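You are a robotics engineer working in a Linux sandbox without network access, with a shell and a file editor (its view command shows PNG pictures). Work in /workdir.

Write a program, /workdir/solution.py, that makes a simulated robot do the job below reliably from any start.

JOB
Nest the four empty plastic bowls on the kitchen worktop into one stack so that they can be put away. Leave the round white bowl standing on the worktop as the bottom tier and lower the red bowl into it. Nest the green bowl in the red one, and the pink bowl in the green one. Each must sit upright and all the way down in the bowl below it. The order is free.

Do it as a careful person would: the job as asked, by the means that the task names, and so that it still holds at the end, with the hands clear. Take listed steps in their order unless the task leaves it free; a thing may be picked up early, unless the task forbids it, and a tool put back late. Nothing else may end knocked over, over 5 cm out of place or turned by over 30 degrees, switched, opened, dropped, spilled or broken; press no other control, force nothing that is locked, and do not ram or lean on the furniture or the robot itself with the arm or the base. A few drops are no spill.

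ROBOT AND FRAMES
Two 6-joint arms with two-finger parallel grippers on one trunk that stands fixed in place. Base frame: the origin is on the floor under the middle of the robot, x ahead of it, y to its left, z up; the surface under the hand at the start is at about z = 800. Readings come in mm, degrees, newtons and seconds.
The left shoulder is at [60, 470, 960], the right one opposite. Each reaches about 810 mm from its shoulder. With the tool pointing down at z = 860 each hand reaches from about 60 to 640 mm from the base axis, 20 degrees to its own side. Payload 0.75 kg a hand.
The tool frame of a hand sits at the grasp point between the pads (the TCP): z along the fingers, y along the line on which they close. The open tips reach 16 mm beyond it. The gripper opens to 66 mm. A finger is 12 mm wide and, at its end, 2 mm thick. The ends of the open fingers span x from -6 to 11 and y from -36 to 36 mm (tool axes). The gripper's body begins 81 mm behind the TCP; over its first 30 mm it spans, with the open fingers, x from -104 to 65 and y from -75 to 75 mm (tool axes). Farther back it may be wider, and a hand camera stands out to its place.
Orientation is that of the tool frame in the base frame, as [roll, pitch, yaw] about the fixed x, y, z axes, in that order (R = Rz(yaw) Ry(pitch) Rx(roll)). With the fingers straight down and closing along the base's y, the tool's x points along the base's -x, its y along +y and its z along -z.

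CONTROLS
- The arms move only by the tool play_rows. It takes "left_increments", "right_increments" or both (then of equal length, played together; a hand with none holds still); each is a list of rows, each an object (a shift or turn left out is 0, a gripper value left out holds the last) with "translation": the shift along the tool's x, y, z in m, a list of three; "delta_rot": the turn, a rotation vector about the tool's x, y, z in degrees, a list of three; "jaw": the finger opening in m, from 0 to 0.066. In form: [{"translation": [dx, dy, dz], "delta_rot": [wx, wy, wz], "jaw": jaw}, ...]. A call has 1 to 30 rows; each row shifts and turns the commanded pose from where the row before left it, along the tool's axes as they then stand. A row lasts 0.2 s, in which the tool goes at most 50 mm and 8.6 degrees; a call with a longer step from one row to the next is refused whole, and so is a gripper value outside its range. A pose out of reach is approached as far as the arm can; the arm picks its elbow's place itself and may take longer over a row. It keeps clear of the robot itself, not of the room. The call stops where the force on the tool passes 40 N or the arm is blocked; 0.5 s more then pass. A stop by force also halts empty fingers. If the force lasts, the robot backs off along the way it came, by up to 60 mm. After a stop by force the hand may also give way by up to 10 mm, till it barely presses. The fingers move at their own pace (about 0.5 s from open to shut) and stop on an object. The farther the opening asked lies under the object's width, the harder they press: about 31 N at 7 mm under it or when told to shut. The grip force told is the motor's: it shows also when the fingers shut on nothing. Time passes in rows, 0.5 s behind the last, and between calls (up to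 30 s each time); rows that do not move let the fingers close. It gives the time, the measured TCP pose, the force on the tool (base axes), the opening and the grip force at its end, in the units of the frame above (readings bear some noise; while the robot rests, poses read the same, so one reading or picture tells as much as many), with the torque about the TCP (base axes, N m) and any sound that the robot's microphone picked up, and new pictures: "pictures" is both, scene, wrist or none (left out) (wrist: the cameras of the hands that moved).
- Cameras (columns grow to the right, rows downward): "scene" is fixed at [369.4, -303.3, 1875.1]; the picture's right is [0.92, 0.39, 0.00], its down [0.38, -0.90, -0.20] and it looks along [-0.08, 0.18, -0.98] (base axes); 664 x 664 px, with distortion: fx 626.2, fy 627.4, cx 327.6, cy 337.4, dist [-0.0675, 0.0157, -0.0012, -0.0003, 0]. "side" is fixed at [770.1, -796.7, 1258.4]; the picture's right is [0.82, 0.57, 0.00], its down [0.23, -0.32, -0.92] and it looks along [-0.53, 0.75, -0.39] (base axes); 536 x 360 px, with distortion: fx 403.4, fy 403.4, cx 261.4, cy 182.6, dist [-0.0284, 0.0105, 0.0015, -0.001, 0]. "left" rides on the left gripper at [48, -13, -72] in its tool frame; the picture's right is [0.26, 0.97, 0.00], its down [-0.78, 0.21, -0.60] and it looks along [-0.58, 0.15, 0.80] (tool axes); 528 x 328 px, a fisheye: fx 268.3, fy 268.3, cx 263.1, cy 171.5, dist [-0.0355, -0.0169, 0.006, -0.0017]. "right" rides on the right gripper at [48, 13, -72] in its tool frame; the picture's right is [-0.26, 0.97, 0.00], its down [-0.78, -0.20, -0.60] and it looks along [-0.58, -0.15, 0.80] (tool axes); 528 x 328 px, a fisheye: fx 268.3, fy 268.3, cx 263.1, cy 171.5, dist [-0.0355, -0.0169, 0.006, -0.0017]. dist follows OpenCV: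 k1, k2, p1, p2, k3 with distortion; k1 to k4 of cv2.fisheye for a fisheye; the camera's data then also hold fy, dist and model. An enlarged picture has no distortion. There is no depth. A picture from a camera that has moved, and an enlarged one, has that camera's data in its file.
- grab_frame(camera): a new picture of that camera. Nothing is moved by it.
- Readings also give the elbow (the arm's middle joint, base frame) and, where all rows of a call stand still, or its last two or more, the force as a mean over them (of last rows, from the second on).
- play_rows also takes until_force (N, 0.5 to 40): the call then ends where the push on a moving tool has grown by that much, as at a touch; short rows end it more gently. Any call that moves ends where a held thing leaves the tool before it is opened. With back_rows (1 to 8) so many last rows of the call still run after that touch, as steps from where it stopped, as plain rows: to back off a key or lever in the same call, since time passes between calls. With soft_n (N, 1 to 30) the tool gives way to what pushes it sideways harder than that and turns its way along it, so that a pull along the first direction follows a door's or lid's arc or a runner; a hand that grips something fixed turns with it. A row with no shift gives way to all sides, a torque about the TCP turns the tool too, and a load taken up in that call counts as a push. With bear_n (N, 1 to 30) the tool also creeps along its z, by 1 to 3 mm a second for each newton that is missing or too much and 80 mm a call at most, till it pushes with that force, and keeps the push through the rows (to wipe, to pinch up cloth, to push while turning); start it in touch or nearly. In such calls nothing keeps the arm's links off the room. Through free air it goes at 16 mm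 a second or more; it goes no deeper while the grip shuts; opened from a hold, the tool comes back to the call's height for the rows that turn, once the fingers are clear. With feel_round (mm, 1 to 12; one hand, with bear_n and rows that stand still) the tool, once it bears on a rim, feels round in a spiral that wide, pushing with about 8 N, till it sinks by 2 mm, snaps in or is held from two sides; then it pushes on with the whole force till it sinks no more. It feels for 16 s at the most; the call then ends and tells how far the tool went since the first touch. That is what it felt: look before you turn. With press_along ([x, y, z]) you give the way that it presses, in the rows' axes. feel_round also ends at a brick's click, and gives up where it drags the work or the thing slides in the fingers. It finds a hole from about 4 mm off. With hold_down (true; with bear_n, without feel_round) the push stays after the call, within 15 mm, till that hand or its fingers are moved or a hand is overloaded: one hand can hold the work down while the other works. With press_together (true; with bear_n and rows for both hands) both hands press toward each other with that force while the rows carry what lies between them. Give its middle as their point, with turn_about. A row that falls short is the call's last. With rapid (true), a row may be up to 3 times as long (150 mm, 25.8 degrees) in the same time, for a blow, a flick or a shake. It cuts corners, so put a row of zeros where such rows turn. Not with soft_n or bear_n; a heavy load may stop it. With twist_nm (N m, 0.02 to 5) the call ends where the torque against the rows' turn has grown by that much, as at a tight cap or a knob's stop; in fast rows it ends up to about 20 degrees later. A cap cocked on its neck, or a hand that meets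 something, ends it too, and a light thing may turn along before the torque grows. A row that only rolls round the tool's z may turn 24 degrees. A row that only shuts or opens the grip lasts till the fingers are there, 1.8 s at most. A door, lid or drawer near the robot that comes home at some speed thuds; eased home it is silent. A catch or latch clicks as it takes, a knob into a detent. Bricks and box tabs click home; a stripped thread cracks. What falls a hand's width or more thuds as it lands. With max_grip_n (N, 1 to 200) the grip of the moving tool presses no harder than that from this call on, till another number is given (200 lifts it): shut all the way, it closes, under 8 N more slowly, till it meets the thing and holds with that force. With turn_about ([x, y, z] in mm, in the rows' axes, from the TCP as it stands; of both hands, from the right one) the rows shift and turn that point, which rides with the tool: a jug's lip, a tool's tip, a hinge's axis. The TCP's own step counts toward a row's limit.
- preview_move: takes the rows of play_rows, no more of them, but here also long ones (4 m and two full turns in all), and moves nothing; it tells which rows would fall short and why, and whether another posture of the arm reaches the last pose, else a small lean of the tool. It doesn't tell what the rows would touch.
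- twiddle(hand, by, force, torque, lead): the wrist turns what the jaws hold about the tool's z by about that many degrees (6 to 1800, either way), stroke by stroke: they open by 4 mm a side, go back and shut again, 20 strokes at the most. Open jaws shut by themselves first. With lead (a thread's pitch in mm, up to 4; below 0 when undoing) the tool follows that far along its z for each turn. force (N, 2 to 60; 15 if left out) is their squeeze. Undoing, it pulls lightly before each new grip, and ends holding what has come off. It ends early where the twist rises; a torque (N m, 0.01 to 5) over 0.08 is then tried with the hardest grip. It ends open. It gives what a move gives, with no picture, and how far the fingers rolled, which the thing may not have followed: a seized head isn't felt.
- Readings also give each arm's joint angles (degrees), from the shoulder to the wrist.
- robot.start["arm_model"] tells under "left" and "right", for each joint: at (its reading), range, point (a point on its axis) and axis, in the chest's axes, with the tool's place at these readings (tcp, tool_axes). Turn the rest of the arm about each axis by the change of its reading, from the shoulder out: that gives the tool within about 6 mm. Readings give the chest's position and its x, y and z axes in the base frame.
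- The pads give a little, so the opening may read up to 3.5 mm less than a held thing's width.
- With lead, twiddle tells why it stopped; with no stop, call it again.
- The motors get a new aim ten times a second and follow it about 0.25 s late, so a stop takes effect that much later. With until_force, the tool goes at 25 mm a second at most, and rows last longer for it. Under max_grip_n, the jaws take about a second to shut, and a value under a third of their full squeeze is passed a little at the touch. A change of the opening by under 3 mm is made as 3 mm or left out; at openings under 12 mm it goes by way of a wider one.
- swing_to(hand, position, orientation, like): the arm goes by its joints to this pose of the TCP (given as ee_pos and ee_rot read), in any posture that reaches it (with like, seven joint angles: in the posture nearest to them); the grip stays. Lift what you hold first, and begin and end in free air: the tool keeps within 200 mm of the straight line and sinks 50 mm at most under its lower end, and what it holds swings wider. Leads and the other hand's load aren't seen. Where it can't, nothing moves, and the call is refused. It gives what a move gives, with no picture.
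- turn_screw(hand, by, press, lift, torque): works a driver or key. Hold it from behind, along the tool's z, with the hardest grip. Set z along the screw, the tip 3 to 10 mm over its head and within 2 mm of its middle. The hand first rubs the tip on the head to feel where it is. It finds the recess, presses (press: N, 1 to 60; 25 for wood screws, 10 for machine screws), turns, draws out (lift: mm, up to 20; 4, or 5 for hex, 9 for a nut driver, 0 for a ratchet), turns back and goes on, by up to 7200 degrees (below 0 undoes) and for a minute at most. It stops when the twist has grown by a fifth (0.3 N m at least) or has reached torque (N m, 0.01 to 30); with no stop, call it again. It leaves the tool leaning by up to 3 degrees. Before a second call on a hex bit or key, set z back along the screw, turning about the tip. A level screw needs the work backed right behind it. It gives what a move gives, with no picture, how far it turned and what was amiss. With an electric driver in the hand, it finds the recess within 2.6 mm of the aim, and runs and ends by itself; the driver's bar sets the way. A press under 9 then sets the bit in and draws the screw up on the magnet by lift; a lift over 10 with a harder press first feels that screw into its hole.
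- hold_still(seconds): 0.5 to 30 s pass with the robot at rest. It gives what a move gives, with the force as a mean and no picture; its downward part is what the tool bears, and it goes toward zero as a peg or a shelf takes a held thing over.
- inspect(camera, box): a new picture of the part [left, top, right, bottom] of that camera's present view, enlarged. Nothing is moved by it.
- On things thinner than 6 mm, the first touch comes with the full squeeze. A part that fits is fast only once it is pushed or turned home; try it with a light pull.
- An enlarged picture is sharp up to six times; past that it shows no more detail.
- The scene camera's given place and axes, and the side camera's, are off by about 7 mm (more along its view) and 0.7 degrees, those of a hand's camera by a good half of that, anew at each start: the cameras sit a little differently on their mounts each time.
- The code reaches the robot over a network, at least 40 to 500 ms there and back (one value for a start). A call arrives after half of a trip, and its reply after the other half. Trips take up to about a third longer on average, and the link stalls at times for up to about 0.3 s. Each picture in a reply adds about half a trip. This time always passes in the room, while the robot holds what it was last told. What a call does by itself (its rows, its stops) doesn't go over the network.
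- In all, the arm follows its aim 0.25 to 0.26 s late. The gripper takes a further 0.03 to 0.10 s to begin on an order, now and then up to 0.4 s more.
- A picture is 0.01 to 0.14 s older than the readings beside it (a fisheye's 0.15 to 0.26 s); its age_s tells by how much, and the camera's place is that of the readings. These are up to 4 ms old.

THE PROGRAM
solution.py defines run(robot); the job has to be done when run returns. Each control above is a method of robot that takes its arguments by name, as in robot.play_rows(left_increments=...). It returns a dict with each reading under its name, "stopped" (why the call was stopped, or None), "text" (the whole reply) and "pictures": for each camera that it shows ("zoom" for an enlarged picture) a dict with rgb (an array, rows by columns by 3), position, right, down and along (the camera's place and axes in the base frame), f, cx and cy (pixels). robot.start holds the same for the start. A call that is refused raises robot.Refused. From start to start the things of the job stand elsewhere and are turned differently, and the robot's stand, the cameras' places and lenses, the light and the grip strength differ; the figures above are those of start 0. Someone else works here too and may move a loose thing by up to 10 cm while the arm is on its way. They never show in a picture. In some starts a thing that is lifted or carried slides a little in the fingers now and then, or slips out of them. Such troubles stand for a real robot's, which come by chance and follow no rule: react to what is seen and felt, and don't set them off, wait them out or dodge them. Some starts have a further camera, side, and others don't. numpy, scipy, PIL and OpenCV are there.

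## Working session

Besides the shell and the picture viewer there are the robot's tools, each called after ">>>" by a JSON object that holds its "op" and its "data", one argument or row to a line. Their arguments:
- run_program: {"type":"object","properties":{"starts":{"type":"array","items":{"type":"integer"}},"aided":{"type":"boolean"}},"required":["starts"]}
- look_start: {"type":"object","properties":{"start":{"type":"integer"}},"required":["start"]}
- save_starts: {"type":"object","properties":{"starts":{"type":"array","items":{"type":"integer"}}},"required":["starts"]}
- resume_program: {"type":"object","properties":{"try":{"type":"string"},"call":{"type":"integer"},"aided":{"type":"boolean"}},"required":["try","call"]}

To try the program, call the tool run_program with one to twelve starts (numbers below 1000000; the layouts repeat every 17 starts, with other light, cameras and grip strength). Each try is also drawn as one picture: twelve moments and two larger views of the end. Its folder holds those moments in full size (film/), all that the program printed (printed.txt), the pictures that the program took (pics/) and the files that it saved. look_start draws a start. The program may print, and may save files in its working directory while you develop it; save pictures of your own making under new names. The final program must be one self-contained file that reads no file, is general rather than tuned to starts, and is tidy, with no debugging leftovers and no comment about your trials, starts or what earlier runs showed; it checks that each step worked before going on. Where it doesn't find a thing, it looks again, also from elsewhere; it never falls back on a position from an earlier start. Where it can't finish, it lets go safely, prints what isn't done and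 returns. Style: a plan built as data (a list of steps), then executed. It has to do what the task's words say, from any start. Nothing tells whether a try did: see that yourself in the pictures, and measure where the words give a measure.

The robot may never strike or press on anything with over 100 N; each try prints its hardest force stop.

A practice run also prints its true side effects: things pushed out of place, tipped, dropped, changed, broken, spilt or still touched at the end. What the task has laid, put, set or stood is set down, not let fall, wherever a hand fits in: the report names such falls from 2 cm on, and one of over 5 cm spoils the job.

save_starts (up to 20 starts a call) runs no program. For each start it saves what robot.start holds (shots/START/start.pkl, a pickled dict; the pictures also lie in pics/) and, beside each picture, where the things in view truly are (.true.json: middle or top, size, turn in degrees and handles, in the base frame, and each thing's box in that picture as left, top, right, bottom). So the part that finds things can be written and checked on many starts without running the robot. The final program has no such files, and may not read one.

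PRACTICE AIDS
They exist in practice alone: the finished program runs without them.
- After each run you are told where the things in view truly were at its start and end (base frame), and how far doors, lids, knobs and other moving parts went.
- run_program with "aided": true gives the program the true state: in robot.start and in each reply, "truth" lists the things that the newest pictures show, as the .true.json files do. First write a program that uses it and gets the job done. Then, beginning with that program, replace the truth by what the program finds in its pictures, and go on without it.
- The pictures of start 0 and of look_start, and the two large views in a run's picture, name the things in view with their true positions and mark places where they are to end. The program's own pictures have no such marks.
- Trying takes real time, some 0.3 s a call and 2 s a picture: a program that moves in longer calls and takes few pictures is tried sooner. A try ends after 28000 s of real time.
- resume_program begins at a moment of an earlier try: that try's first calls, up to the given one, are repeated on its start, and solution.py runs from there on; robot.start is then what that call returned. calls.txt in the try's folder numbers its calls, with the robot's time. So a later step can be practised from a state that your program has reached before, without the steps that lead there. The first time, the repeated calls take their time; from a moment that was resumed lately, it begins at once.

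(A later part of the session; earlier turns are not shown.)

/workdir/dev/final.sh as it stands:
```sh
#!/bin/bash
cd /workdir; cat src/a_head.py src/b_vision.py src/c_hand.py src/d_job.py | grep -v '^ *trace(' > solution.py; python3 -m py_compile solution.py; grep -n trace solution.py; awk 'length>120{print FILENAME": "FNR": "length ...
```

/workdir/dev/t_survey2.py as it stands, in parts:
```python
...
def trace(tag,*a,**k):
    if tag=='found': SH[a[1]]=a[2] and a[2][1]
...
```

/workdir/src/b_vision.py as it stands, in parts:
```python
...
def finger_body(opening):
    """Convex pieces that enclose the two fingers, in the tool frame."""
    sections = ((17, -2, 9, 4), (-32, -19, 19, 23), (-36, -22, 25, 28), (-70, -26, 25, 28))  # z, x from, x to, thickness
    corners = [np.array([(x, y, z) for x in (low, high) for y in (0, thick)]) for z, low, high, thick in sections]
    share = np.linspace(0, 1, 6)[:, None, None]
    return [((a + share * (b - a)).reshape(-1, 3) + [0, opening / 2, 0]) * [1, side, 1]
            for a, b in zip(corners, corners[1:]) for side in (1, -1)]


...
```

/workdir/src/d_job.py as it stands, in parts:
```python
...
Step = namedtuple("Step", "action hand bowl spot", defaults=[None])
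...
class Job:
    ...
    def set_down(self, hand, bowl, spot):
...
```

```bash
cd /workdir && sed -n 330,640p solution.py
```

```text
WRIST_SPARE = 14.0  # the wrist stays this far inside the arm's full stretch
STRETCHED = 62.0  # with less bend in the elbow, the joints' friction alone can read as 40 N


class Setback(Exception):
    """A step did not go as planned; the job is looked at afresh."""


def backed(pose, distance):
    return Pose(pose.at - distance * pose.axes[:, 2], pose.axes)


def swung(pose, pivot, rotvec):
    rotation = turn(rotvec)
    return Pose(pivot + rotation @ (pose.at - pivot), rotation @ pose.axes)


class Hand:
    """One arm with its gripper and camera. Its poses are the readings, corrected by what the camera has seen."""

    def __init__(self, robot, side):
        self.robot, self.side = robot, side
        self.reading = start = robot.start
        joints = np.array(start["arm_model"][side]["point"])
        self.shoulder = start["chest position"] + joints[1] @ np.array(start["chest axes"])
        self.stretch = np.linalg.norm(joints[3] - joints[1]) + np.linalg.norm(joints[5] - joints[3])
        self.length = np.linalg.norm(start["arm_model"][side]["tcp"] - joints[5])
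        self.inward = 1.0 if side == "left" else -1.0  # the side of the tool's y that the camera sees best
        self.slack = np.zeros(2)  # how far the aims of shoulder and elbow lead these joints
        self.skew = np.eye(3)  # the true tool axes in the read ones
        self.levelled = False
        self.bias = np.zeros(3)  # a place as this hand reads it, less the same as the overhead camera does
        self.bowl = self.grip = None  # what it holds, and that bowl's rim in the tool frame
        tool, camera = self.pose, View(start["pictures"][side]).pose
        self.stated_mount = self.mount = Pose((camera.at - tool.at) @ tool.axes, tool.axes.T @ camera.axes)
        self.backdrop = start["pictures"][side]["rgb"] if self.opening > OPEN - 1 else 0

    @property
    def pose(self):
        axes = Rotation.from_euler("xyz", self.reading[self.side + "_ee_rot"], degrees=True).as_matrix()
        return Pose(np.array(self.reading[self.side + "_ee_pos"], float), axes @ self.skew)

    @property
    def opening(self):
        return self.reading[self.side + "_width"]

    @property
    def pinching(self):
        return 1.0 < self.opening < 7.0

    @property
    def held(self):
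        """The rim of the bowl in the fingers."""
        tool = self.pose
        return Rim(tool.at + tool.axes @ self.grip.at, tool.axes @ self.grip.normal)

    # geometry

    def bearing(self, point):
        x, y, _ = point - self.shoulder
        return np.degrees(np.arctan2(y, x))

    def heading(self, point, aside=0.0):
        """Level axes whose x points from the shoulder toward the point, or so many degrees aside."""
        return turn(UP * (self.bearing(point) + aside))

    def distance(self, point):
        return apart(point, self.shoulder)

    def wrist(self, pose):
        return pose.at - self.length * (pose.axes @ self.skew.T)[:, 2]

    def pitches(self, pose):
        """The upper arm's angle over the level, and the forearm's over the upper arm, with the tool at this pose."""
        arm = self.wrist(pose) - self.shoulder
        half = np.degrees(np.arccos(min(np.linalg.norm(arm) / self.stretch, 1.0)))
        return np.array([90 - angle(arm, UP) + half, -2 * half])

    def within_reach(self, pose, pivot):
        """The pose, leant outward about the pivot as far as the arm needs to get there."""
        for lean in range(25):
            leant = swung(pose, pivot, -lean * self.heading(pivot)[:, 1])
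            if np.linalg.norm(self.wrist(leant) - self.shoulder) < self.stretch - WRIST_SPARE:
                break
        return leant

    def pinch_pose(self, bowl, rim, depth, aside=0.0):
        """The pose with the fingertips this deep on the bowl's wall, on the side toward the shoulder."""
        outward = unit(np.cross(self.heading(rim.at, aside)[:, 1], rim.normal))
        slope = np.radians(WALL_SLOPE)
        z = outward * np.sin(slope) - rim.normal * np.cos(slope)
        y = (outward * np.cos(slope) + rim.normal * np.sin(slope)) * self.inward
        x = np.cross(y, z)
        return Pose(rim.at - outward * PINCH_RADIUS * bowl.radius + z * (depth - TIP) - x * PADS_X,
                    np.column_stack([x, y, z]))

    def grip_axes(self):
        """The held bowl's axes in the tool frame: x from the pads across the bowl, z up out of it."""
        normal = self.grip.normal
        along = unit(np.cross(normal, [0, self.inward, 0]))
        return np.column_stack([np.cross(along, normal), along, normal])

    def twist(self):
        """By how many degrees the fingers have turned the held bowl as they shut."""
        x, y, _ = (self.grip.at - [PADS_X, 0, 0]) @ self.grip_axes()
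        return np.degrees(np.arctan2(y, x))

    def corner(self):
        """How many degrees round from the pads the held bowl's wall has a corner between two flats."""
        straddling = self.opening > 2.7
        return np.clip(1.4 * self.twist(), -FLAT / 2, FLAT / 2) if straddling else FLAT / 2

    def carrying(self, at, aside=0.0):
        """The tool pose that holds the bowl level at this place."""
        axes = self.heading(at, aside) @ self.grip_axes().T
        return self.within_reach(Pose(at - axes @ self.grip.at, axes), at)

    # motion

    def path(self, goal, pace, arc):
        """Poses up to the goal, about pace mm apart and closer at both ends; an arc goes round the shoulder."""
        start = self.pose
        lean = self.heading(start.at).T @ start.axes
        swing = turn_between(lean, self.heading(goal.at).T @ goal.axes)
        count = int(1.25 * max(np.linalg.norm(goal.at - start.at) / pace, np.linalg.norm(swing) / 5)) + 1
        even = np.linspace(0, 1, count + 1)[1:]
        for share in even - 0.5 * np.sin(2 * np.pi * even) / (2 * np.pi):
            at = start.at + share * (goal.at - start.at)
            if arc:
                wanted = self.distance(start.at) + share * (self.distance(goal.at) - self.distance(start.at))
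                at = at + self.heading(at)[:, 0] * (wanted - self.distance(at))
            yield Pose(at, self.heading(at) @ lean @ turn(swing * share))

    def aims(self, poses):
        """The poses, each led by what shoulder and elbow need to break free of their friction where they reverse."""
        before, pitches = self.slack, self.pitches(self.pose)
        for pose in poses:
            last, pitches = pitches, self.pitches(pose)
            most = np.array([self.distance(pose.at) / 520, 0.4])
            self.slack = np.clip(self.slack + 8 * (pitches - last), -most, most)
            heading = self.heading(self.wrist(pose))
            lift = -heading[:, 1]
            elbow = self.shoulder + turn(lift * pitches[0]) @ heading[:, 0] * self.stretch / 2
            lead = self.slack - before
            yield swung(swung(pose, elbow, lift * lead[1]), self.shoulder, lift * lead[0])

    def rows(self, aims):
        at, axes = self.pose.at, self.pose.axes @ self.skew.T
        for aim in aims:
            shift, twist = aim.at - at, turn_between(axes, aim.axes @ self.skew.T)
            parts = int(max(np.linalg.norm(shift) / 48, np.linalg.norm(twist) / 8.2)) + 1
            for _ in range(parts):
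                yield {"translation": (shift @ axes / parts / 1000).tolist(), "delta_rot": (twist / parts).tolist()}
                at, axes = at + shift / parts, axes @ turn(twist / parts)

    def play(self, rows):
        """Play the rows. Returns False if the friction of the stretched arm has tripped the force stop."""
        for first in range(0, len(rows), 30):
            self.reading = self.robot.play_rows(**{self.side + "_increments": rows[first:first + 30]})
            stopped = self.reading["stopped"]
            if stopped:
                self.slack = np.zeros(2)
                if "force" in stopped and -self.pitches(self.pose)[1] < STRETCHED:
                    return False
                raise Setback(f"the {self.side} hand was {stopped}")
        return True

    def move(self, goal, pace=30.0, arc=False, jaw=None, within=np.inf):
        """Go to the pose, and make up for the joints' give until the TCP is within so many mm of it."""
        corrections = 3
        for _ in range(10):
            rows = [*self.rows(self.aims(self.path(goal, pace, arc))), {}]
            if jaw is not None:
                rows[0]["jaw"] = jaw / 1000
            if self.play(rows):
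                if not corrections or np.linalg.norm(goal.at - self.pose.at) < within:
                    return
                corrections, pace = corrections - 1, 8.0
        raise Setback(f"the {self.side} hand is held up")

    def set_jaw(self, opening):
        self.play([{"jaw": opening / 1000}])

    def back_out(self, distance):
        """Draw the fingers back along their own line."""
        tool = self.pose
        self.move(self.within_reach(backed(tool, distance), tool.at), pace=12)

    def hover(self, bearing, distance, height):
        at = at_height(self.shoulder, height) + turn(UP * -bearing * self.inward)[:, 0] * distance
        goal = self.pinch_pose(RED, Rim(at, UP), TIP)
        if np.linalg.norm(goal.at - self.pose.at) > 30 or self.opening < OPEN - 1:
            self.move(goal, arc=True, jaw=OPEN)

    def park(self):
        """Draw the hand back over the robot's own deck, out of the overhead camera's way."""
        self.hover(55, 330, WORKTOP + 230)

    # sight

    def look(self):
        """A view from the hand's camera, with the fingers left out."""
        picture = self.robot.grab_frame(camera=self.side)["pictures"][self.side]
        if not self.levelled and self.opening > OPEN - 1:
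            # The brightest of several pictures shows the dark fingers against a light ground.
            self.backdrop = np.maximum(self.backdrop, picture["rgb"])
            error = mount_error(View(dict(picture, rgb=self.backdrop), self.stated_mount), self.opening)
            self.mount = Pose(self.stated_mount.at + error, self.stated_mount.axes)
        tool = self.pose
        view = View(picture, Pose(tool.at + tool.axes @ self.mount.at, tool.axes @ self.mount.axes))
        for piece in finger_body(self.opening):
            view.hide(tool.at + piece @ tool.axes.T, 3)
        return view

    def level_by(self, rim):
        """Take this upright bowl's normal for the true vertical. Returns its rim as corrected by that."""
        tool = self.pose
        axis = np.cross(rim.normal, UP)
        correction = turn(axis / max(np.linalg.norm(axis), 1e-9) * angle(rim.normal, UP))
        self.skew = self.skew @ tool.axes.T @ correction @ tool.axes
        self.levelled = True
        return Rim(tool.at + correction @ (rim.at - tool.at), UP)

    def measure_grip(self, view):
        """Find how the bowl lies in the fingers. Returns whether it was seen there."""
        tool = self.pose
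        pads = Pose(tool.at + tool.axes @ [PADS_X, 0, TIP - GRIP_DEPTH - 3], tool.axes)  # a wall can only slide out
        guesses = [tool.axes @ turn([0, 0, twist]) for twist in (0, -14, 14)]
        fit = best([fit_bowl(view, self.bowl, Rim(tool.at + axes @ self.grip.at, axes @ self.grip.normal), 10,
                             reach=20, rim_only=True, pinch=pads) for axes in guesses], 0.15)
        if fit:
            self.grip = Rim((fit.at - tool.at) @ tool.axes, fit.normal @ tool.axes)
        return bool(fit) and self.pinching


# ---------------------------------------------------------------- the job

HOVER = 110.0  # the hand looks at a bowl from this far back along the fingers
HEADROOM = 26.0  # between a carried bowl and the rims that it passes over
TIP_FLOOR = 64.0  # in the stack, the fingertips go little lower than this over the worktop
LAST_WAY = 20.0  # at most so much of its way into the stack a bowl slides down the opening fingers
REACH = 712.0  # from the shoulder to a bowl that the hand still holds level with ease
LEANING = 25.0  # a bowl can be picked up this much farther away
SIDES = (0, 15, -15, 30, -30, 45, -45)  # where a wall can be pinched, from the side toward the shoulder
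MOST_PROUD = {RED: 5.0, GREEN: 2.5, PINK: 1.5}  # how far over its seat a rim may be seen to lie
RESEATS = 3
ROUNDS = 12

Step = namedtuple("Step", "action hand bowl spot", defaults=[None])


class OutOfSight(Setback):
    """A bowl was not found from any lookout."""


def seat_in(white, bowl):
    """Where the bowl's rim comes to lie in a stack whose white rim is here."""
    return white + UP * (bowl.seat - WHITE.height)


def locate(view, hand, bowl):
    """The bowl's place, and the white one's if it is in that, from a hand's view or (with no hand) from overhead."""
    if hand:
        near, span, bias, looseness = hand.pose.at, 330, hand.bias, dict(lean=6, rise=15, reach=14)
    else:
        near, span, bias, looseness = np.array([450.0, 0, 0]), 650, 0, dict(lean=1, rise=2, reach=6)
    fit = best([find_bowl(view, bowl, at_height(near, WORKTOP + height), span, 0.5, **looseness)
                for height in sorted({bowl.height, bowl.seat})], 0.5)
    fits = {bowl: fit} if fit else {}
    if fit and bowl is not WHITE:
        white = find_below(view, bowl, fit, WHITE, at_height(fit.at, WORKTOP + WHITE.height), looseness["reach"])
        if white and white.share > 0.3 and apart(white.at, fit.at) < 30:
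            fits[WHITE] = white
    return {found: at_height(rim.at - bias, WORKTOP + found.height) for found, rim in fits.items()}


class Job:
    def __init__(self, robot):
        self.robot = robot
        self.hands = [Hand(robot, side) for side in HANDS]
        self.places = {}  # of the white bowl and the loose ones, as the overhead camera has them
        self.top = WHITE  # the uppermost bowl in the stack
        self.seated = {WHITE: True}  # for the nested bowls that were checked: whether they sit as they should
        self.reseats = Counter()
        self.corners = 0.0  # the bearing of the corners of the bowls in the stack
        self.row = {}  # where the bowls stood at first: along there the worktop is known to be sound

    # finding things

    def overhead(self):
        return View(self.robot.grab_frame(camera="scene")["pictures"]["scene"])

    def lookouts(self):
        """Views of the worktop, each with the hand that took it: from overhead first, then from the hands."""
        yield self.overhead(), None
        for hand in self.hands:
            for bearing in (60, 35, 10, -15):
                hand.hover(bearing, 500, WORKTOP + 200)
                yield hand.look(), hand
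            hand.park()
            yield self.overhead(), None

    def survey(self):
        """Find the stack and the bowls that are not yet in it."""
        places, top = {}, self.top
        for view, hand in self.lookouts():
            for bowl in reversed(BOWLS):
                if bowl not in places:
                    places.update(locate(view, hand, bowl))
            if WHITE in places:
                top = [bowl for bowl in BOWLS if bowl in places and apart(places[bowl], places[WHITE]) < 30][-1]
```

```bash
cd /workdir && sed -n 640,945p solution.py
```

```text
                top = [bowl for bowl in BOWLS if bowl in places and apart(places[bowl], places[WHITE]) < 30][-1]
            wanted = (WHITE, *BOWLS[BOWLS.index(top) + 1:])
            missing = [f"the {bowl.name} bowl" for bowl in wanted if bowl not in places]
            if not missing:
                break
        else:
            raise OutOfSight("not in sight: " + ", ".join(missing))
        for hand in self.hands:
            hand.park()
        self.places, self.top = {bowl: places[bowl] for bowl in wanted}, top
        self.row = {**self.places, **self.row}

    def refind_stack(self, hand):
        """Look from overhead for a stack that is no longer where it was."""
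        view = self.overhead()
        view.hide(outline(view, hand.bowl, Rim(hand.held.at - hand.bias, UP))[0], 2)
        fit = find_bowl(view, self.top, seat_in(self.places[WHITE], self.top), 150, 0.25, lean=1, rise=2, reach=6)
        if not fit:
            raise Setback("the stack is not in sight")
        self.places[WHITE] = at_height(fit.at, WORKTOP + WHITE.height)

    def sight(self, hand, bowl, expected):
        """The bowl's rim as the hand's camera sees it. An upright bowl also shows the hand the true vertical."""
        fit = find_bowl(hand.look(), bowl, expected, 140, 0.35, lean=3 if hand.levelled else 8)
        if not fit:
            raise Setback(f"the {hand.side} hand does not see the {bowl.name} bowl")
        if abs(fit.at[2] - expected[2]) > 35 or angle(fit.normal, UP) > 35:
            raise Setback(f"the {bowl.name} bowl does not stand upright on the worktop")
        if angle(fit.normal, UP) < (4 if hand.levelled else 12):
            return hand.level_by(fit)
        return Rim(fit.at, fit.normal)

    def stack_under(self, view, hand, white, reach):
        """Where the white rim is under the held bowl; where it fades into a light ground, the top bowl tells it."""
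        for lower in (WHITE, self.top):
            guess = seat_in(white, lower)
            fit = find_below(view, hand.bowl, hand.held, lower, guess, reach)
            if fit:
                return white + fit.at - guess
        return None

    def stack_views(self, hand, bowl):
        """Look at the stack from above, from one side after another. Yields its top rim and the white one's place."""
        for aside in hand.inward * np.array([0, 22, -15, 40]):
            seat = seat_in(self.places[WHITE] + hand.bias, bowl)
            beside = hand.heading(seat, aside) @ [10, 22 * hand.inward, 0]  # from here the fingers hide little
            pose = hand.pinch_pose(bowl, Rim(seat + beside, UP), TIP, aside)
            hand.move(hand.within_reach(backed(pose, HOVER + 20), pose.at), arc=True, jaw=OPEN)
            view = hand.look()
            fit = find_bowl(view, bowl, seat, 140, 0.35, lean=10)
            white = fit and find_below(view, bowl, fit, WHITE, fit.at + UP * (WHITE.height - bowl.seat), 14)
            if white and white.share > 0.25:
                # The white wall takes on the colour of the bowl beside it, so the edge nearest the seat is preferred.
                close = fit_bowl(view, bowl, Rim(seat_in(white.at, bowl), UP), lean=4, rise=8, reach=5)
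                fit = best([close], 0.85 * fit.share) or fit
                self.places[WHITE] = at_height(white.at - hand.bias, WORKTOP + WHITE.height)
                yield Rim(fit.at, fit.normal), white.at

    # planning

    def room(self, point, bowl, gone=()):
        """How far the point is from the nearest bowl other than this one."""
        return min(apart(point, at) - other.radius
                   for other, at in self.places.items() if other is not bowl and other not in gone)

    def free_spots(self, bowl, gone=()):
        """Places along the row of bowls where this one can stand clear of the others."""
        xs, ys, _ = np.transpose(list(self.row.values()))
        spots = [np.array([xs.min(), y, WORKTOP + bowl.height]) for y in np.arange(ys.min(), ys.max() + 4, 4.0)]
        return [spot for spot in spots if self.room(spot, bowl, gone) > bowl.radius + 22]

    def route(self, bowl):
        """The steps that bring a loose bowl into the stack: by one hand, or passed on by way of the worktop."""
        at, stack = self.places[bowl], self.places[WHITE]

        def strain(hand, start, end):
            return max(hand.distance(start) - LEANING, hand.distance(end))

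        hand = min(self.hands, key=lambda hand: strain(hand, at, stack))
        direct = strain(hand, at, stack)
        giver, taker = (min(self.hands, key=lambda hand: hand.distance(end)) for end in (at, stack))
        spots = self.free_spots(bowl, gone=BOWLS[1:BOWLS.index(bowl)])
        relays = [max(strain(giver, at, spot), strain(taker, spot, stack)) for spot in spots]
        steps = []
        if direct > REACH and min(relays, default=direct) < direct - 20:
            hand = taker
            steps = [Step(self.pick, giver, bowl), Step(self.set_down, giver, bowl, spots[np.argmin(relays)])]
        return steps + [Step(self.pick, hand, bowl), Step(self.nest, hand, bowl), Step(self.check, hand, bowl)]

    def plan(self):
        """The steps that are still to do."""
        hand = min(self.hands, key=lambda hand: hand.distance(self.places[WHITE]))
        steps = []
        if self.top not in self.seated:
            steps = [Step(self.check, hand, self.top)]
        elif not self.seated[self.top] and self.reseats[self.top] < RESEATS:
            steps = [Step(action, hand, self.top) for action in (self.loosen, self.nest, self.check)]
        for bowl in BOWLS[BOWLS.index(self.top) + 1:]:
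            steps += self.route(bowl)
        return steps

    # parts of steps

    def grasp(self, hand, bowl, rim, pose):
        """Shut the fingers on the wall at this pose, lift the bowl a little and see that it has come along."""
        if np.linalg.norm(pose.at - hand.pose.at) > 3:
            hand.move(hand.within_reach(pose, pose.at), pace=8, within=2)
        hand.set_jaw(0)
        if not hand.pinching:
            raise Setback(f"the fingers missed the wall of the {bowl.name} bowl")
        hand.bowl, hand.grip = bowl, Rim((rim.at - pose.at) @ pose.axes, rim.normal @ pose.axes)
        tool = hand.pose
        hand.move(hand.within_reach(Pose(tool.at + 22 * UP, tool.axes), tool.at), pace=12)
        if not hand.measure_grip(hand.look()):
            raise Setback(f"the {bowl.name} bowl is not in the hand")

    def carry(self, hand, to, aside=0.0):
        """Take the held bowl to above this place, high enough to pass over the others."""
        height = WORKTOP + hand.bias[2] + WHITE.height + HEADROOM + hand.bowl.height
        if hand.held.at[2] < height - 10:
            hand.move(hand.carrying(at_height(hand.held.at, height)), pace=20, within=8)
        hand.move(hand.carrying(at_height(to, height), aside), pace=25, within=6)

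    def let_go(self, hand, opening):
        hand.set_jaw(opening)
        hand.bowl = None
        hand.back_out(48)

    # the steps

    def pick(self, hand, bowl):
        """Pinch a loose bowl's wall and lift it, looking on the way down and starting anew if it has been moved."""
        listed = self.places[bowl]
        rim, stage = Rim(listed + hand.bias, UP), 0

        def finger_room(aside):
            at = self.places[bowl]
            return min(self.room(at - hand.heading(at, aside)[:, 0] * (bowl.radius + 35), bowl), 34)

        for attempt in range(12):
            aside = max(SIDES, key=finger_room)
            pose = hand.pinch_pose(bowl, rim, GRIP_DEPTH, aside)
            goal = hand.within_reach(backed(pose, (HOVER + 12, GRIP_DEPTH + 29, 0)[stage]), pose.at)
            if stage:
                hand.move(goal, pace=15, jaw=32, within=3)
            else:
                hand.move(goal, arc=True, jaw=OPEN)
            expected, rim = rim, self.sight(hand, bowl, rim.at)
            if apart(rim.at, expected.at) > (45, 18, 10)[stage]:
                if stage:
                    hand.back_out(60)
                self.places[bowl], stage = at_height(rim.at - hand.bias, listed[2]), 0
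            elif stage < 2:
                stage += 1
            else:
                break
        else:
            raise Setback(f"the {bowl.name} bowl does not stay where it is")
        if attempt == 2:
            hand.bias = rim.at - listed
        self.grasp(hand, bowl, rim, hand.pinch_pose(bowl, rim, GRIP_DEPTH, aside))

    def loosen(self, hand, bowl):
        """Lift a badly seated bowl a little, by the part of its wall that stands highest out of the stack."""
        self.reseats[bowl] += 1
        rim, white = next(self.stack_views(hand, bowl), (None, None))
        if not rim:
            raise Setback(f"the {bowl.name} bowl is not in the stack")
        aside = max(SIDES, key=lambda aside: hand.heading(rim.at, aside)[:, 0] @ rim.normal - abs(aside) / 2000)
        free_wall = hand.pinch_pose(bowl, rim, TIP, aside).at[2] - white[2]
        if free_wall < 5:
            self.reseats[bowl] = RESEATS
            raise Setback(f"the {bowl.name} bowl lies too deep in the stack to be pinched again")
        depth = np.clip(free_wall, 10, TIP)
        pose = hand.pinch_pose(bowl, rim, depth, aside)
        hand.move(hand.within_reach(backed(pose, depth + 20), pose.at), pace=15, jaw=16, within=3)
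        fit = best([fit_bowl(hand.look(), bowl, rim, lean=2, rise=3, reach=10, rim_only=True)], 0.2)
        if not fit:
            raise Setback(f"the {hand.side} hand does not see the {bowl.name} bowl")
        self.grasp(hand, bowl, fit, hand.pinch_pose(bowl, fit, depth, aside))
        self.top = BOWLS[BOWLS.index(bowl) - 1]
        self.places[WHITE] = at_height(hand.held.at - hand.bias, WORKTOP + WHITE.height)
        # It is put back turned: by half a flat at first, and by less each further time.
        self.corners = hand.bearing(fit.at) + aside + hand.corner() - hand.twist() + FLAT / (1 + self.reseats[bowl])

    def nest(self, hand, bowl):
        """Lower the held bowl into the stack, looking on the way down and starting anew if that has been moved."""
        white, origin, aside = self.places[WHITE] + hand.bias, hand.held.at, 0.0
        stage = 0 if bowl in self.places else 1
        for _ in range(12):
            corner = hand.bearing(white) + hand.corner() + aside
            if self.top is WHITE:
                self.corners = corner
            aside += (self.corners - corner + FLAT / 2) % FLAT - FLAT / 2
            if stage:
                seat = seat_in(white, bowl)
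                tips = backed(hand.carrying(seat, aside), -TIP).at[2] - (white[2] - WHITE.height)
                gap = np.clip(TIP_FLOOR - tips, 4, LAST_WAY) + (18 if stage == 1 else 0)
                hand.move(hand.carrying(seat + UP * gap, aside), pace=10, within=3)
            else:
                self.carry(hand, white, aside)
            view = hand.look()
            if stage < 2 and not hand.measure_grip(view):
                raise Setback(f"the {bowl.name} bowl is no longer in the hand")
            seen = self.stack_under(view, hand, white, 14 if stage else 30)
            if seen is None:
                self.carry(hand, origin)
                self.refind_stack(hand)
                white, stage = self.places[WHITE] + hand.bias, 0
                continue
            moved, white = apart(seen, white), seen
            self.places[WHITE] = at_height(white - hand.bias, WORKTOP + WHITE.height)
            if moved > (20, 10, 7)[stage]:
                stage = 0
            elif stage < 2:
                stage += 1
            else:
                break
        else:
            raise Setback("the stack does not stay where it is")
        self.let_go(hand, WHITE.radius - bowl.radius)
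        self.top = bowl
        self.places.pop(bowl, None)
        self.seated.pop(bowl, None)

    def set_down(self, hand, bowl, spot):
        self.carry(hand, spot + hand.bias)
        for gap in (25, 1):
            hand.measure_grip(hand.look())
            if not hand.pinching:
                raise Setback(f"the {bowl.name} bowl is no longer in the hand")
            hand.move(hand.carrying(spot + hand.bias + UP * gap), pace=10, within=3)
        self.let_go(hand, 30)
        self.places[bowl] = spot
        hand.park()

    def check(self, hand, bowl):
        """See that the bowl sits upright and all the way down. If the first view doubts it, two of three decide."""
        on_high_bowl = not all(self.seated.get(lower) for lower in BOWLS[:BOWLS.index(bowl)])
        verdicts = []
        for rim, white in self.stack_views(hand, bowl):
            proud = rim.at[2] - seat_in(white, bowl)[2]
            verdicts.append(angle(rim.normal, UP) < 6 and proud < MOST_PROUD[bowl] + (2.5 if on_high_bowl else 0))
            self.seated[bowl] = 2 * sum(verdicts) >= len(verdicts)
            if verdicts[0] or verdicts.count(verdicts[-1]) == 2:
                break
        hand.park()
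        if not self.seated.get(bowl):
            raise Setback(f"the {bowl.name} bowl does not sit upright and all the way down in the stack")

    # the whole

    def free_hands(self):
        """Put down what is held, and draw both hands back."""
        for hand in self.hands:
            if hand.bowl and hand.pinching:
                spots = self.free_spots(hand.bowl) or [self.row[hand.bowl]]
                spot = min(spots, key=lambda spot: apart(spot, hand.held.at) + hand.distance(spot))
                self.set_down(hand, hand.bowl, spot)
            hand.bowl = None
            if hand.pose.at[2] < WORKTOP + 140:
                hand.set_jaw(max(hand.opening, 12))
                hand.back_out(70)
            hand.park()
            if not hand.levelled:
                hand.look()  # over the deck the fingers' outline shows well, and with it the camera's place

    def work(self):
        """Survey, plan and execute until nothing is left to do, afresh after each setback."""
        searches = 0
        for _ in range(ROUNDS):
            try:
                self.free_hands()
                self.survey()
                steps = self.plan()
                if not steps:
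                    return
                for action, hand, bowl, spot in steps:
                    action(hand, bowl) if spot is None else action(hand, bowl, spot)
            except (Setback, self.robot.Refused) as setback:
                print(f"Setback: {setback}")
                searches = searches + 1 if isinstance(setback, OutOfSight) else 0
                if searches == 2:
                    break
        for _ in range(3):
            try:
                return self.free_hands()
            except (Setback, self.robot.Refused) as setback:
                print(f"Setback: {setback}")

    def report(self):
        nested = BOWLS[:BOWLS.index(self.top) + 1]
        faults = [f"the {bowl.name} bowl is not in the stack" for bowl in BOWLS if bowl not in nested]
        faults += [f"the {bowl.name} bowl was not seen to sit upright and all the way down"
                   for bowl in nested if not self.seated.get(bowl)]
        print("Not done: " + "; ".join(faults) if faults else "The four bowls are nested.")


def run(robot):
    job = Job(robot)
    job.work()
    job.report()
```

```bash
cd /workdir && python3 - <<'EOF'
import re
def sub(path, old, new):
    s = open(path).read()
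    assert s.count(old) == 1, (path, old, s.count(old))
    open(path, "w").write(s.replace(old, new))
sub("src/b_vision.py",
    "    sections = ((17, -2, 9, 4), (-32, -19, 19, 23), (-36, -22, 25, 28), (-70, -26, 25, 28))  # z, x from, x to, thickness\n",
    "    sections = ((17, -2, 9, 4), (-32, -19, 19, 23), (-36, -22, 25, 28), (-70, -26, 25, 28))\n")
sub("src/d_job.py", 'Step = namedtuple("Step", "action hand bowl spot", defaults=[None])',
    'Step = namedtuple("Step", "action hand bowl details", defaults=[()])')
sub("src/d_job.py", "            steps = [Step(self.pick, giver, bowl), Step(self.set_down, giver, bowl, spots[np.argmin(relays)])]",
    "            steps = [Step(self.pick, giver, bowl), Step(self.set_down, giver, bowl, [spots[np.argmin(relays)]])]")
sub("src/d_job.py", "    def set_down(self, hand, bowl, spot):\n",
    '    def set_down(self, hand, bowl, spot):\n        """Stand the held bowl on the worktop at this spot."""\n')
EOF
grep -n "action\|spot is None" src/d_job.py
```

```text
14:Step = namedtuple("Step", "action hand bowl details", defaults=[()])
180:            steps = [Step(action, hand, self.top) for action in (self.loosen, self.nest, self.check)]
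376:                for action, hand, bowl, spot in steps:
377:                    trace('STEP', action.__name__, hand.side, bowl.name, spot)
378:                    action(hand, bowl) if spot is None else action(hand, bowl, spot)
```

```bash
cd /workdir && python3 - <<'EOF'
def sub(path, old, new):
    s = open(path).read()
    assert s.count(old) == 1, (path, old, s.count(old))
    open(path, "w").write(s.replace(old, new))
sub("src/d_job.py", "for action, hand, bowl, spot in steps:", "for action, hand, bowl, details in steps:")
sub("src/d_job.py", "trace('STEP', action.__name__, hand.side, bowl.name, spot)", "trace('STEP', action.__name__, hand.side, bowl.name, details[0] if details else None)")
sub("src/d_job.py", "action(hand, bowl) if spot is None else action(hand, bowl, spot)", "action(hand, bowl, *details)")
sub("src/b_vision.py", '    """Convex pieces that enclose the two fingers, in the tool frame."""\n',
    '    """Convex pieces that enclose the two fingers, in the tool frame. A section is z, x from, x to and thickness."""\n')
EOF
bash dev/final.sh; python3 -m pyflakes solution.py 2>/dev/null; grep -n "open(\|pickle\|truth\|print(" solution.py; md5sum solution.py
```

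```text
942 solution.py
921:                print(f"Setback: {setback}")
929:                print(f"Setback: {setback}")
936:        print("Not done: " + "; ".join(faults) if faults else "The four bowls are nested.")
9e3bb552b2accbbff1984b2cc9732b9d  solution.py
```

>>> {"op": "run_program", "data": {
  "starts": [200,201,202,203,204,205,206,207,208,209,210,211]
}}

```text
start 200: the program ran to its end; ended at 173 s after 99 calls; force stops 0; side effects: none; picture: runs/018_start200/film.png
truly, at the start (base frame, mm): soup bowl middle [465.0, -334.0, 830.0], turned -178.0 degrees; soup bowl middle [455.0, -150.0, 836.0], turned -90.0 degrees; dessert bowl middle [450.0, 30.0, 828.0], turned -90.0 degrees; coconut bowl middle [449.0, 266.0, 831.0], turned -53.0 degrees
truly, at the end (base frame, mm): soup bowl middle [451.0, -153.0, 834.0], turned -160.0 degrees; soup bowl middle [450.0, -152.0, 836.0], turned -89.0 degrees; dessert bowl middle [451.0, -152.0, 836.0], turned -125.0 degrees; coconut bowl middle [451.0, -152.0, 848.0], turned -53.0 degrees
truly, parts that move: bike handlebar turns from -60 (shut) to 60 (open) degrees: -42 at the start, -42 to -42 on the way, -42 at the end
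The four bowls are nested.

start 201: the program ran to its end; ended at 132 s after 80 calls; force stops 0; side effects: none; picture: runs/018_start201/film.png
truly, at the start (base frame, mm): soup bowl middle [475.0, -329.0, 830.0], turned 86.0 degrees; soup bowl middle [405.0, -100.0, 836.0], turned -90.0 degrees; dessert bowl middle [400.0, 80.0, 828.0], turned -90.0 degrees; coconut bowl middle [391.0, 265.0, 831.0], turned -177.0 degrees; steel fork middle [725.0, -100.0, 889.0], turned -178.0 degrees; rice paddle middle [760.0, -110.0, 899.0], turned 0.0 degrees
truly, at the end (base frame, mm): soup bowl middle [396.0, -103.0, 834.0], turned 93.0 degrees; soup bowl middle [398.0, -104.0, 836.0], turned -89.0 degrees; dessert bowl middle [396.0, -103.0, 836.0], turned -84.0 degrees; coconut bowl middle [396.0, -103.0, 848.0], turned 168.0 degrees
The four bowls are nested.

start 202: the program ran to its end; ended at 161 s after 97 calls; force stops 0; side effects: none; picture: runs/018_start202/film.png
truly, at the start (base frame, mm): soup bowl middle [496.0, -410.0, 830.0], turned -150.0 degrees; soup bowl middle [437.0, -146.0, 836.0], turned -91.0 degrees; dessert bowl middle [387.0, 29.0, 828.0], turned -88.0 degrees; coconut bowl middle [395.0, 304.0, 831.0], turned 169.0 degrees; steel fork middle [725.0, -150.0, 889.0], turned -178.0 degrees; rice paddle middle [760.0, -160.0, 899.0], turned 0.0 degrees; egg middle [757.0, -393.0, 823.0], turned -5.0 degrees; cutlery holder middle [750.0, -153.0, 850.0], turned -90.0 degrees; canister lid middle [830.0, -270.0, 941.0], turned -90.0 degrees; egg middle [756.0, -439.0, 823.0], turned -2.0 degrees; egg dish middle [750.0, -440.0, 816.0], turned -90.0 degrees; egg middle [756.0, -485.0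, 823.0], turned 0.0 degrees
truly, at the end (base frame, mm): soup bowl middle [429.0, -151.0, 834.0], turned -121.0 degrees; soup bowl middle [430.0, -150.0, 836.0], turned -88.0 degrees; dessert bowl middle [429.0, -151.0, 836.0], turned -121.0 degrees; coconut bowl middle [429.0, -151.0, 848.0], turned 131.0 degrees
truly, parts that move: bike handlebar turns from -60 (shut) to 60 (open) degrees: -42 at the start, -42 to -42 on the way, -42 at the end
The four bowls are nested.

start 203: the program ran to its end; ended at 140 s after 81 calls; force stops 0; side effects: none; picture: runs/018_start203/film.png
truly, at the start (base frame, mm): soup bowl middle [507.0, -340.0, 830.0], turned -27.0 degrees; soup bowl middle [455.0, -100.0, 836.0], turned -90.0 degrees; dessert bowl middle [462.0, 131.0, 828.0], turned -5.0 degrees; coconut bowl middle [456.0, 309.0, 831.0], turned 97.0 degrees
truly, at the end (base frame, mm): soup bowl middle [454.0, -94.0, 834.0], turned 10.0 degrees; soup bowl middle [454.0, -94.0, 836.0], turned -89.0 degrees; dessert bowl middle [454.0, -95.0, 836.0], turned -28.0 degrees; coconut bowl middle [454.0, -95.0, 848.0], turned 80.0 degrees
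truly, parts that move: bike handlebar turns from -60 (shut) to 60 (open) degrees: -42 at the start, -42 to -42 on the way, -42 at the end
The four bowls are nested.

start 204: the program ran to its end; ended at 118 s after 77 calls; force stops 0; side effects: none; picture: runs/018_start204/film.png
truly, at the start (base frame, mm): soup bowl middle [414.0, -336.0, 830.0], turned -141.0 degrees; soup bowl middle [405.0, -100.0, 836.0], turned -90.0 degrees; dessert bowl middle [383.0, 89.0, 828.0], turned -85.0 degrees; coconut bowl middle [400.0, 250.0, 831.0], turned -90.0 degrees
truly, at the end (base frame, mm): soup bowl middle [401.0, -103.0, 835.0], turned -109.0 degrees; soup bowl middle [401.0, -103.0, 836.0], turned -92.0 degrees; dessert bowl middle [401.0, -103.0, 837.0], turned -111.0 degrees; coconut bowl middle [401.0, -103.0, 849.0], turned -111.0 degrees
The four bowls are nested.

start 205: the program ran to its end; ended at 139 s after 77 calls; force stops 0; side effects: none; picture: runs/018_start205/film.png
truly, at the start (base frame, mm): soup bowl middle [428.0, -360.0, 830.0], turned -151.0 degrees; soup bowl middle [405.0, -100.0, 836.0], turned -90.0 degrees; dessert bowl middle [400.0, 80.0, 828.0], turned -90.0 degrees; coconut bowl middle [400.0, 250.0, 831.0], turned -90.0 degrees; steel fork middle [725.0, -100.0, 889.0], turned -178.0 degrees; rice paddle middle [760.0, -110.0, 899.0], turned 0.0 degrees
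truly, at the end (base frame, mm): soup bowl middle [400.0, -103.0, 834.0], turned -117.0 degrees; soup bowl middle [400.0, -103.0, 836.0], turned -91.0 degrees; dessert bowl middle [400.0, -103.0, 836.0], turned -78.0 degrees; coconut bowl middle [400.0, -103.0, 848.0], turned -114.0 degrees
The four bowls are nested.

start 206: the program ran to its end; ended at 143 s after 91 calls; force stops 0; side effects: none; picture: runs/018_start206/film.png
truly, at the start (base frame, mm): soup bowl middle [474.0, -374.0, 830.0], turned -171.0 degrees; soup bowl middle [466.0, -142.0, 836.0], turned 21.0 degrees; dessert bowl middle [436.0, 61.0, 828.0], turned -88.0 degrees; coconut bowl middle [455.0, 315.0, 831.0], turned -85.0 degrees
truly, at the end (base frame, mm): soup bowl middle [461.0, -142.0, 834.0], turned -159.0 degrees; soup bowl middle [461.0, -142.0, 836.0], turned 24.0 degrees; dessert bowl middle [461.0, -142.0, 836.0], turned -124.0 degrees; coconut bowl middle [461.0, -142.0, 848.0], turned -124.0 degrees
truly, parts that move: bike handlebar turns from -60 (shut) to 60 (open) degrees: -42 at the start, -42 to -42 on the way, -42 at the end
The four bowls are nested.

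start 207: the program ran to its end; ended at 212 s after 151 calls; force stops 0; side effects: none; picture: runs/018_start207/film.png
truly, at the start (base frame, mm): soup bowl middle [500.0, -401.0, 830.0], turned -83.0 degrees; soup bowl middle [587.0, -120.0, 836.0], turned -103.0 degrees; dessert bowl middle [450.0, 80.0, 828.0], turned -90.0 degrees; coconut bowl middle [446.0, 316.0, 831.0], turned -179.0 degrees
truly, at the end (base frame, mm): soup bowl middle [583.0, -129.0, 834.0], turned -64.0 degrees; soup bowl middle [582.0, -129.0, 836.0], turned -101.0 degrees; dessert bowl middle [583.0, -129.0, 836.0], turned -137.0 degrees; coconut bowl middle [583.0, -129.0, 848.0], turned 115.0 degrees
truly, parts that move: bike handlebar turns from -60 (shut) to 60 (open) degrees: -42 at the start, -42 to -42 on the way, -42 at the end
Setback: the pink bowl does not sit upright and all the way down in the stack
Setback: the pink bowl does not sit upright and all the way down in the stack
The four bowls are nested.

start 208: the program ran to its end; ended at 141 s after 99 calls; force stops 0; side effects: none; picture: runs/018_start208/film.png
truly, at the start (base frame, mm): soup bowl middle [521.0, -333.0, 830.0], turned -89.0 degrees; soup bowl middle [536.0, -150.0, 836.0], turned -84.0 degrees; dessert bowl middle [496.0, 51.0, 828.0], turned 117.0 degrees; coconut bowl middle [501.0, 293.0, 831.0], turned -117.0 degrees
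truly, at the end (base frame, mm): soup bowl middle [529.0, -155.0, 834.0], turned -48.0 degrees; soup bowl middle [531.0, -154.0, 836.0], turned -85.0 degrees; dessert bowl middle [529.0, -155.0, 839.0], turned 77.0 degrees; coconut bowl middle [529.0, -155.0, 851.0], turned -175.0 degrees
Setback: the green bowl does not sit upright and all the way down in the stack
Setback: the green bowl lies too deep in the stack to be pinched again
Not done: the green bowl was not seen to sit upright and all the way down

start 209: the program ran to its end; ended at 131 s after 83 calls; force stops 1, the hardest at 40 N; side effects: none; picture: runs/018_start209/film.png
truly, at the start (base frame, mm): soup bowl middle [536.0, -328.0, 830.0], turned -94.0 degrees; soup bowl middle [455.0, -100.0, 836.0], turned -90.0 degrees; dessert bowl middle [450.0, 80.0, 828.0], turned -90.0 degrees; coconut bowl middle [453.0, 275.0, 831.0], turned -80.0 degrees
truly, at the end (base frame, mm): soup bowl middle [448.0, -98.0, 834.0], turned -87.0 degrees; soup bowl middle [450.0, -100.0, 836.0], turned -88.0 degrees; dessert bowl middle [448.0, -98.0, 836.0], turned -82.0 degrees; coconut bowl middle [448.0, -98.0, 848.0], turned -118.0 degrees
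The four bowls are nested.

start 210: the program ran to its end; ended at 160 s after 109 calls; force stops 0; side effects: none; picture: runs/018_start210/film.png
truly, at the start (base frame, mm): soup bowl middle [428.0, -360.0, 830.0], turned -21.0 degrees; soup bowl middle [405.0, -100.0, 836.0], turned -90.0 degrees; dessert bowl middle [399.0, 127.0, 828.0], turned 81.0 degrees; coconut bowl middle [398.0, 381.0, 831.0], turned -117.0 degrees; steel fork middle [725.0, -100.0, 889.0], turned -178.0 degrees
truly, at the end (base frame, mm): soup bowl middle [407.0, -87.0, 834.0], turned 31.0 degrees; soup bowl middle [408.0, -87.0, 836.0], turned -83.0 degrees; dessert bowl middle [407.0, -87.0, 836.0], turned 108.0 degrees; coconut bowl middle [407.0, -87.0, 848.0], turned -144.0 degrees
truly, parts that move: bike handlebar turns from -60 (shut) to 60 (open) degrees: -42 at the start, -42 to -42 on the way, -42 at the end
Setback: the green bowl does not sit upright and all the way down in the stack
The four bowls are nested.

start 211: the program ran to its end; ended at 119 s after 78 calls; force stops 0; side effects: none; picture: runs/018_start211/film.png
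truly, at the start (base frame, mm): soup bowl middle [489.0, -299.0, 830.0], turned 110.0 degrees; soup bowl middle [455.0, -100.0, 836.0], turned -90.0 degrees; dessert bowl middle [442.0, 92.0, 828.0], turned -105.0 degrees; coconut bowl middle [457.0, 291.0, 831.0], turned 94.0 degrees
truly, at the end (base frame, mm): soup bowl middle [449.0, -100.0, 834.0], turned 127.0 degrees; soup bowl middle [449.0, -102.0, 836.0], turned -89.0 degrees; dessert bowl middle [449.0, -100.0, 836.0], turned -121.0 degrees; coconut bowl middle [449.0, -100.0, 848.0], turned 59.0 degrees
truly, parts that move: bike handlebar turns from -60 (shut) to 60 (open) degrees: -42 at the start, -42 to -42 on the way, -42 at the end
The four bowls are nested.
```

View /workdir/runs/018_start208/film.png

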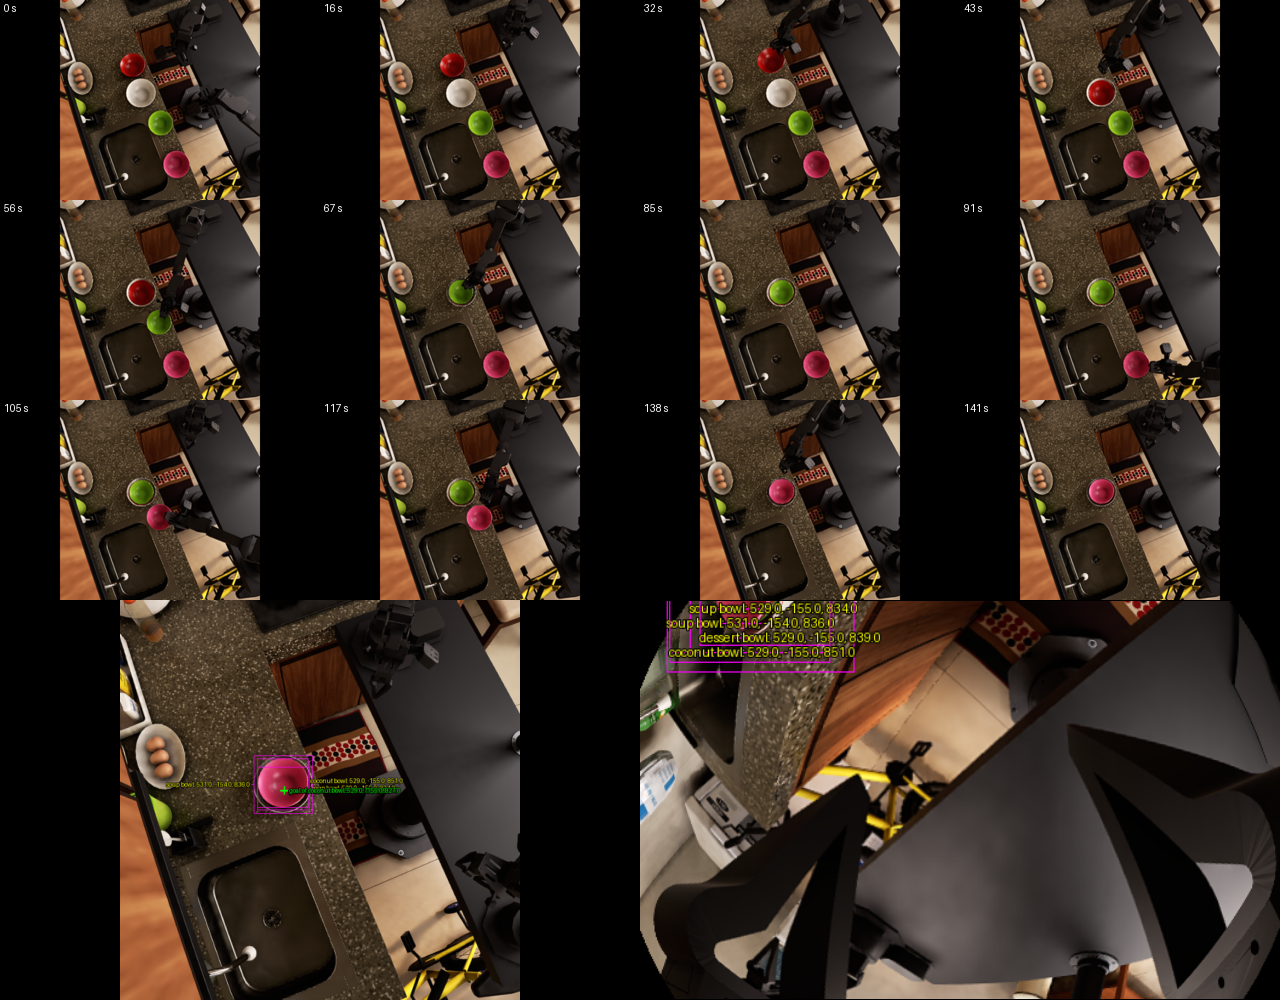

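```bash
cd /workdir && ls runs/018_start208 runs/018_start208/pics | head -80; cat runs/018_start208/calls.txt | cut -c1-170; ls dev
```

```text
runs/018_start208:
calls.txt
film
film.png
pics
printed.txt
solution.py

runs/018_start208/pics:
000_left.json
000_left.png
000_right.json
000_right.png
000_scene.json
000_scene.png
000_side.json
000_side.png
004_left.json
004_left.png
008_right.json
008_right.png
009_scene.json
009_scene.png
011_right.json
011_right.png
014_right.json
014_right.png
016_right.json
016_right.png
019_right.json
019_right.png
023_right.json
023_right.png
026_right.json
026_right.png
028_right.json
028_right.png
033_right.json
033_right.png
037_right.json
037_right.png
039_right.json
039_right.png
041_right.json
041_right.png
045_right.json
045_right.png
049_right.json
049_right.png
051_right.json
051_right.png
053_right.json
053_right.png
058_right.json
058_right.png
061_right.json
061_right.png
063_left.json
063_left.png
064_scene.json
064_scene.png
066_right.json
066_right.png
067_left.json
067_left.png
070_scene.json
070_scene.png
072_left.json
072_left.png
075_left.json
075_left.png
077_left.json
077_left.png
080_left.json
080_left.png
084_left.json
084_left.png
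088_left.json
088_left.png
096_right.json
1 6.7 s play_rows
2 9.1 s play_rows
3 9.2 s grab_frame
4 16.3 s play_rows
5 18.3 s play_rows
6 18.4 s grab_frame
7 18.9 s grab_frame
8 23.1 s play_rows
9 23.2 s grab_frame
10 25.6 s play_rows
11 25.8 s grab_frame
12 27.7 s play_rows
13 27.8 s grab_frame
14 28.9 s play_rows
15 30.3 s play_rows
16 30.4 s grab_frame
17 32.4 s play_rows
18 35.0 s play_rows
19 35.1 s grab_frame
20 37.4 s play_rows
21 37.5 s grab_frame
22 38.9 s play_rows
23 39.0 s grab_frame
24 40.0 s play_rows
25 41.9 s play_rows
26 43.3 s play_rows
27 43.4 s grab_frame
28 46.6 s play_rows
29 50.1 s play_rows
30 50.2 s grab_frame
31 52.2 s play_rows
32 52.3 s grab_frame
33 54.3 s play_rows
34 54.4 s grab_frame
35 55.6 s play_rows
36 57.0 s play_rows
37 57.1 s grab_frame
38 59.0 s play_rows
39 61.6 s play_rows
40 61.7 s grab_frame
41 64.2 s play_rows
42 64.3 s grab_frame
43 65.9 s play_rows
44 66.0 s grab_frame
45 67.1 s play_rows
46 69.0 s play_rows
47 70.7 s play_rows
48 70.8 s grab_frame
49 73.1 s play_rows
50 73.2 s grab_frame
51 76.2 s play_rows
52 76.4 s grab_frame
53 76.9 s grab_frame
54 81.0 s play_rows
55 81.2 s grab_frame
56 81.4 s grab_frame
57 84.9 s play_rows
58 85.0 s grab_frame
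59 88.9 s play_rows
60 89.0 s grab_frame
61 91.5 s play_rows
62 91.6 s grab_frame
63 93.5 s play_rows
64 93.6 s grab_frame
65 94.8 s play_rows
66 96.4 s play_rows
67 96.5 s grab_frame
68 98.4 s play_rows
69 101.8 s play_rows
70 101.9 s grab_frame
71 104.7 s play_rows
72 105.6 s play_rows
73 105.7 s grab_frame
74 107.2 s play_rows
75 108.7 s play_rows
76 110.5 s play_rows
77 114.1 s play_rows
78 117.5 s play_rows
79 117.6 s grab_frame
80 119.6 s play_rows
81 119.7 s grab_frame
82 121.6 s play_rows
83 121.7 s grab_frame
84 122.9 s play_rows
85 124.3 s play_rows
86 124.4 s grab_frame
87 126.3 s play_rows
88 128.7 s play_rows
89 128.8 s grab_frame
90 131.2 s play_rows
91 131.3 s grab_frame
92 132.8 s play_rows
93 132.9 s grab_frame
94 134.0 s play_rows
95 136.0 s play_rows
96 138.1 s play_rows
97 138.2 s grab_frame
98 141.3 s play_rows
99 141.4 s grab_frame
after_eval.py
base0.py
base_eval.py
build.sh
col.py
corn.py
dev_014.py
exp_fric.py
faults.py
faults2.py
final.sh
fing0.py
fing1.py
fit_eval.py
fric_an.py
fric_an2.py
held_eval.py
hues.py
last_dev_solution.py
loosen_eval.py
mont.py
prof.py
prof2.py
rel.py
show.py
src_009
src_011
src_012
summ.py
t_mount.py
t_scene.py
t_survey.py
t_survey2.py
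t_wrist.py
tail.py
vis.py
```

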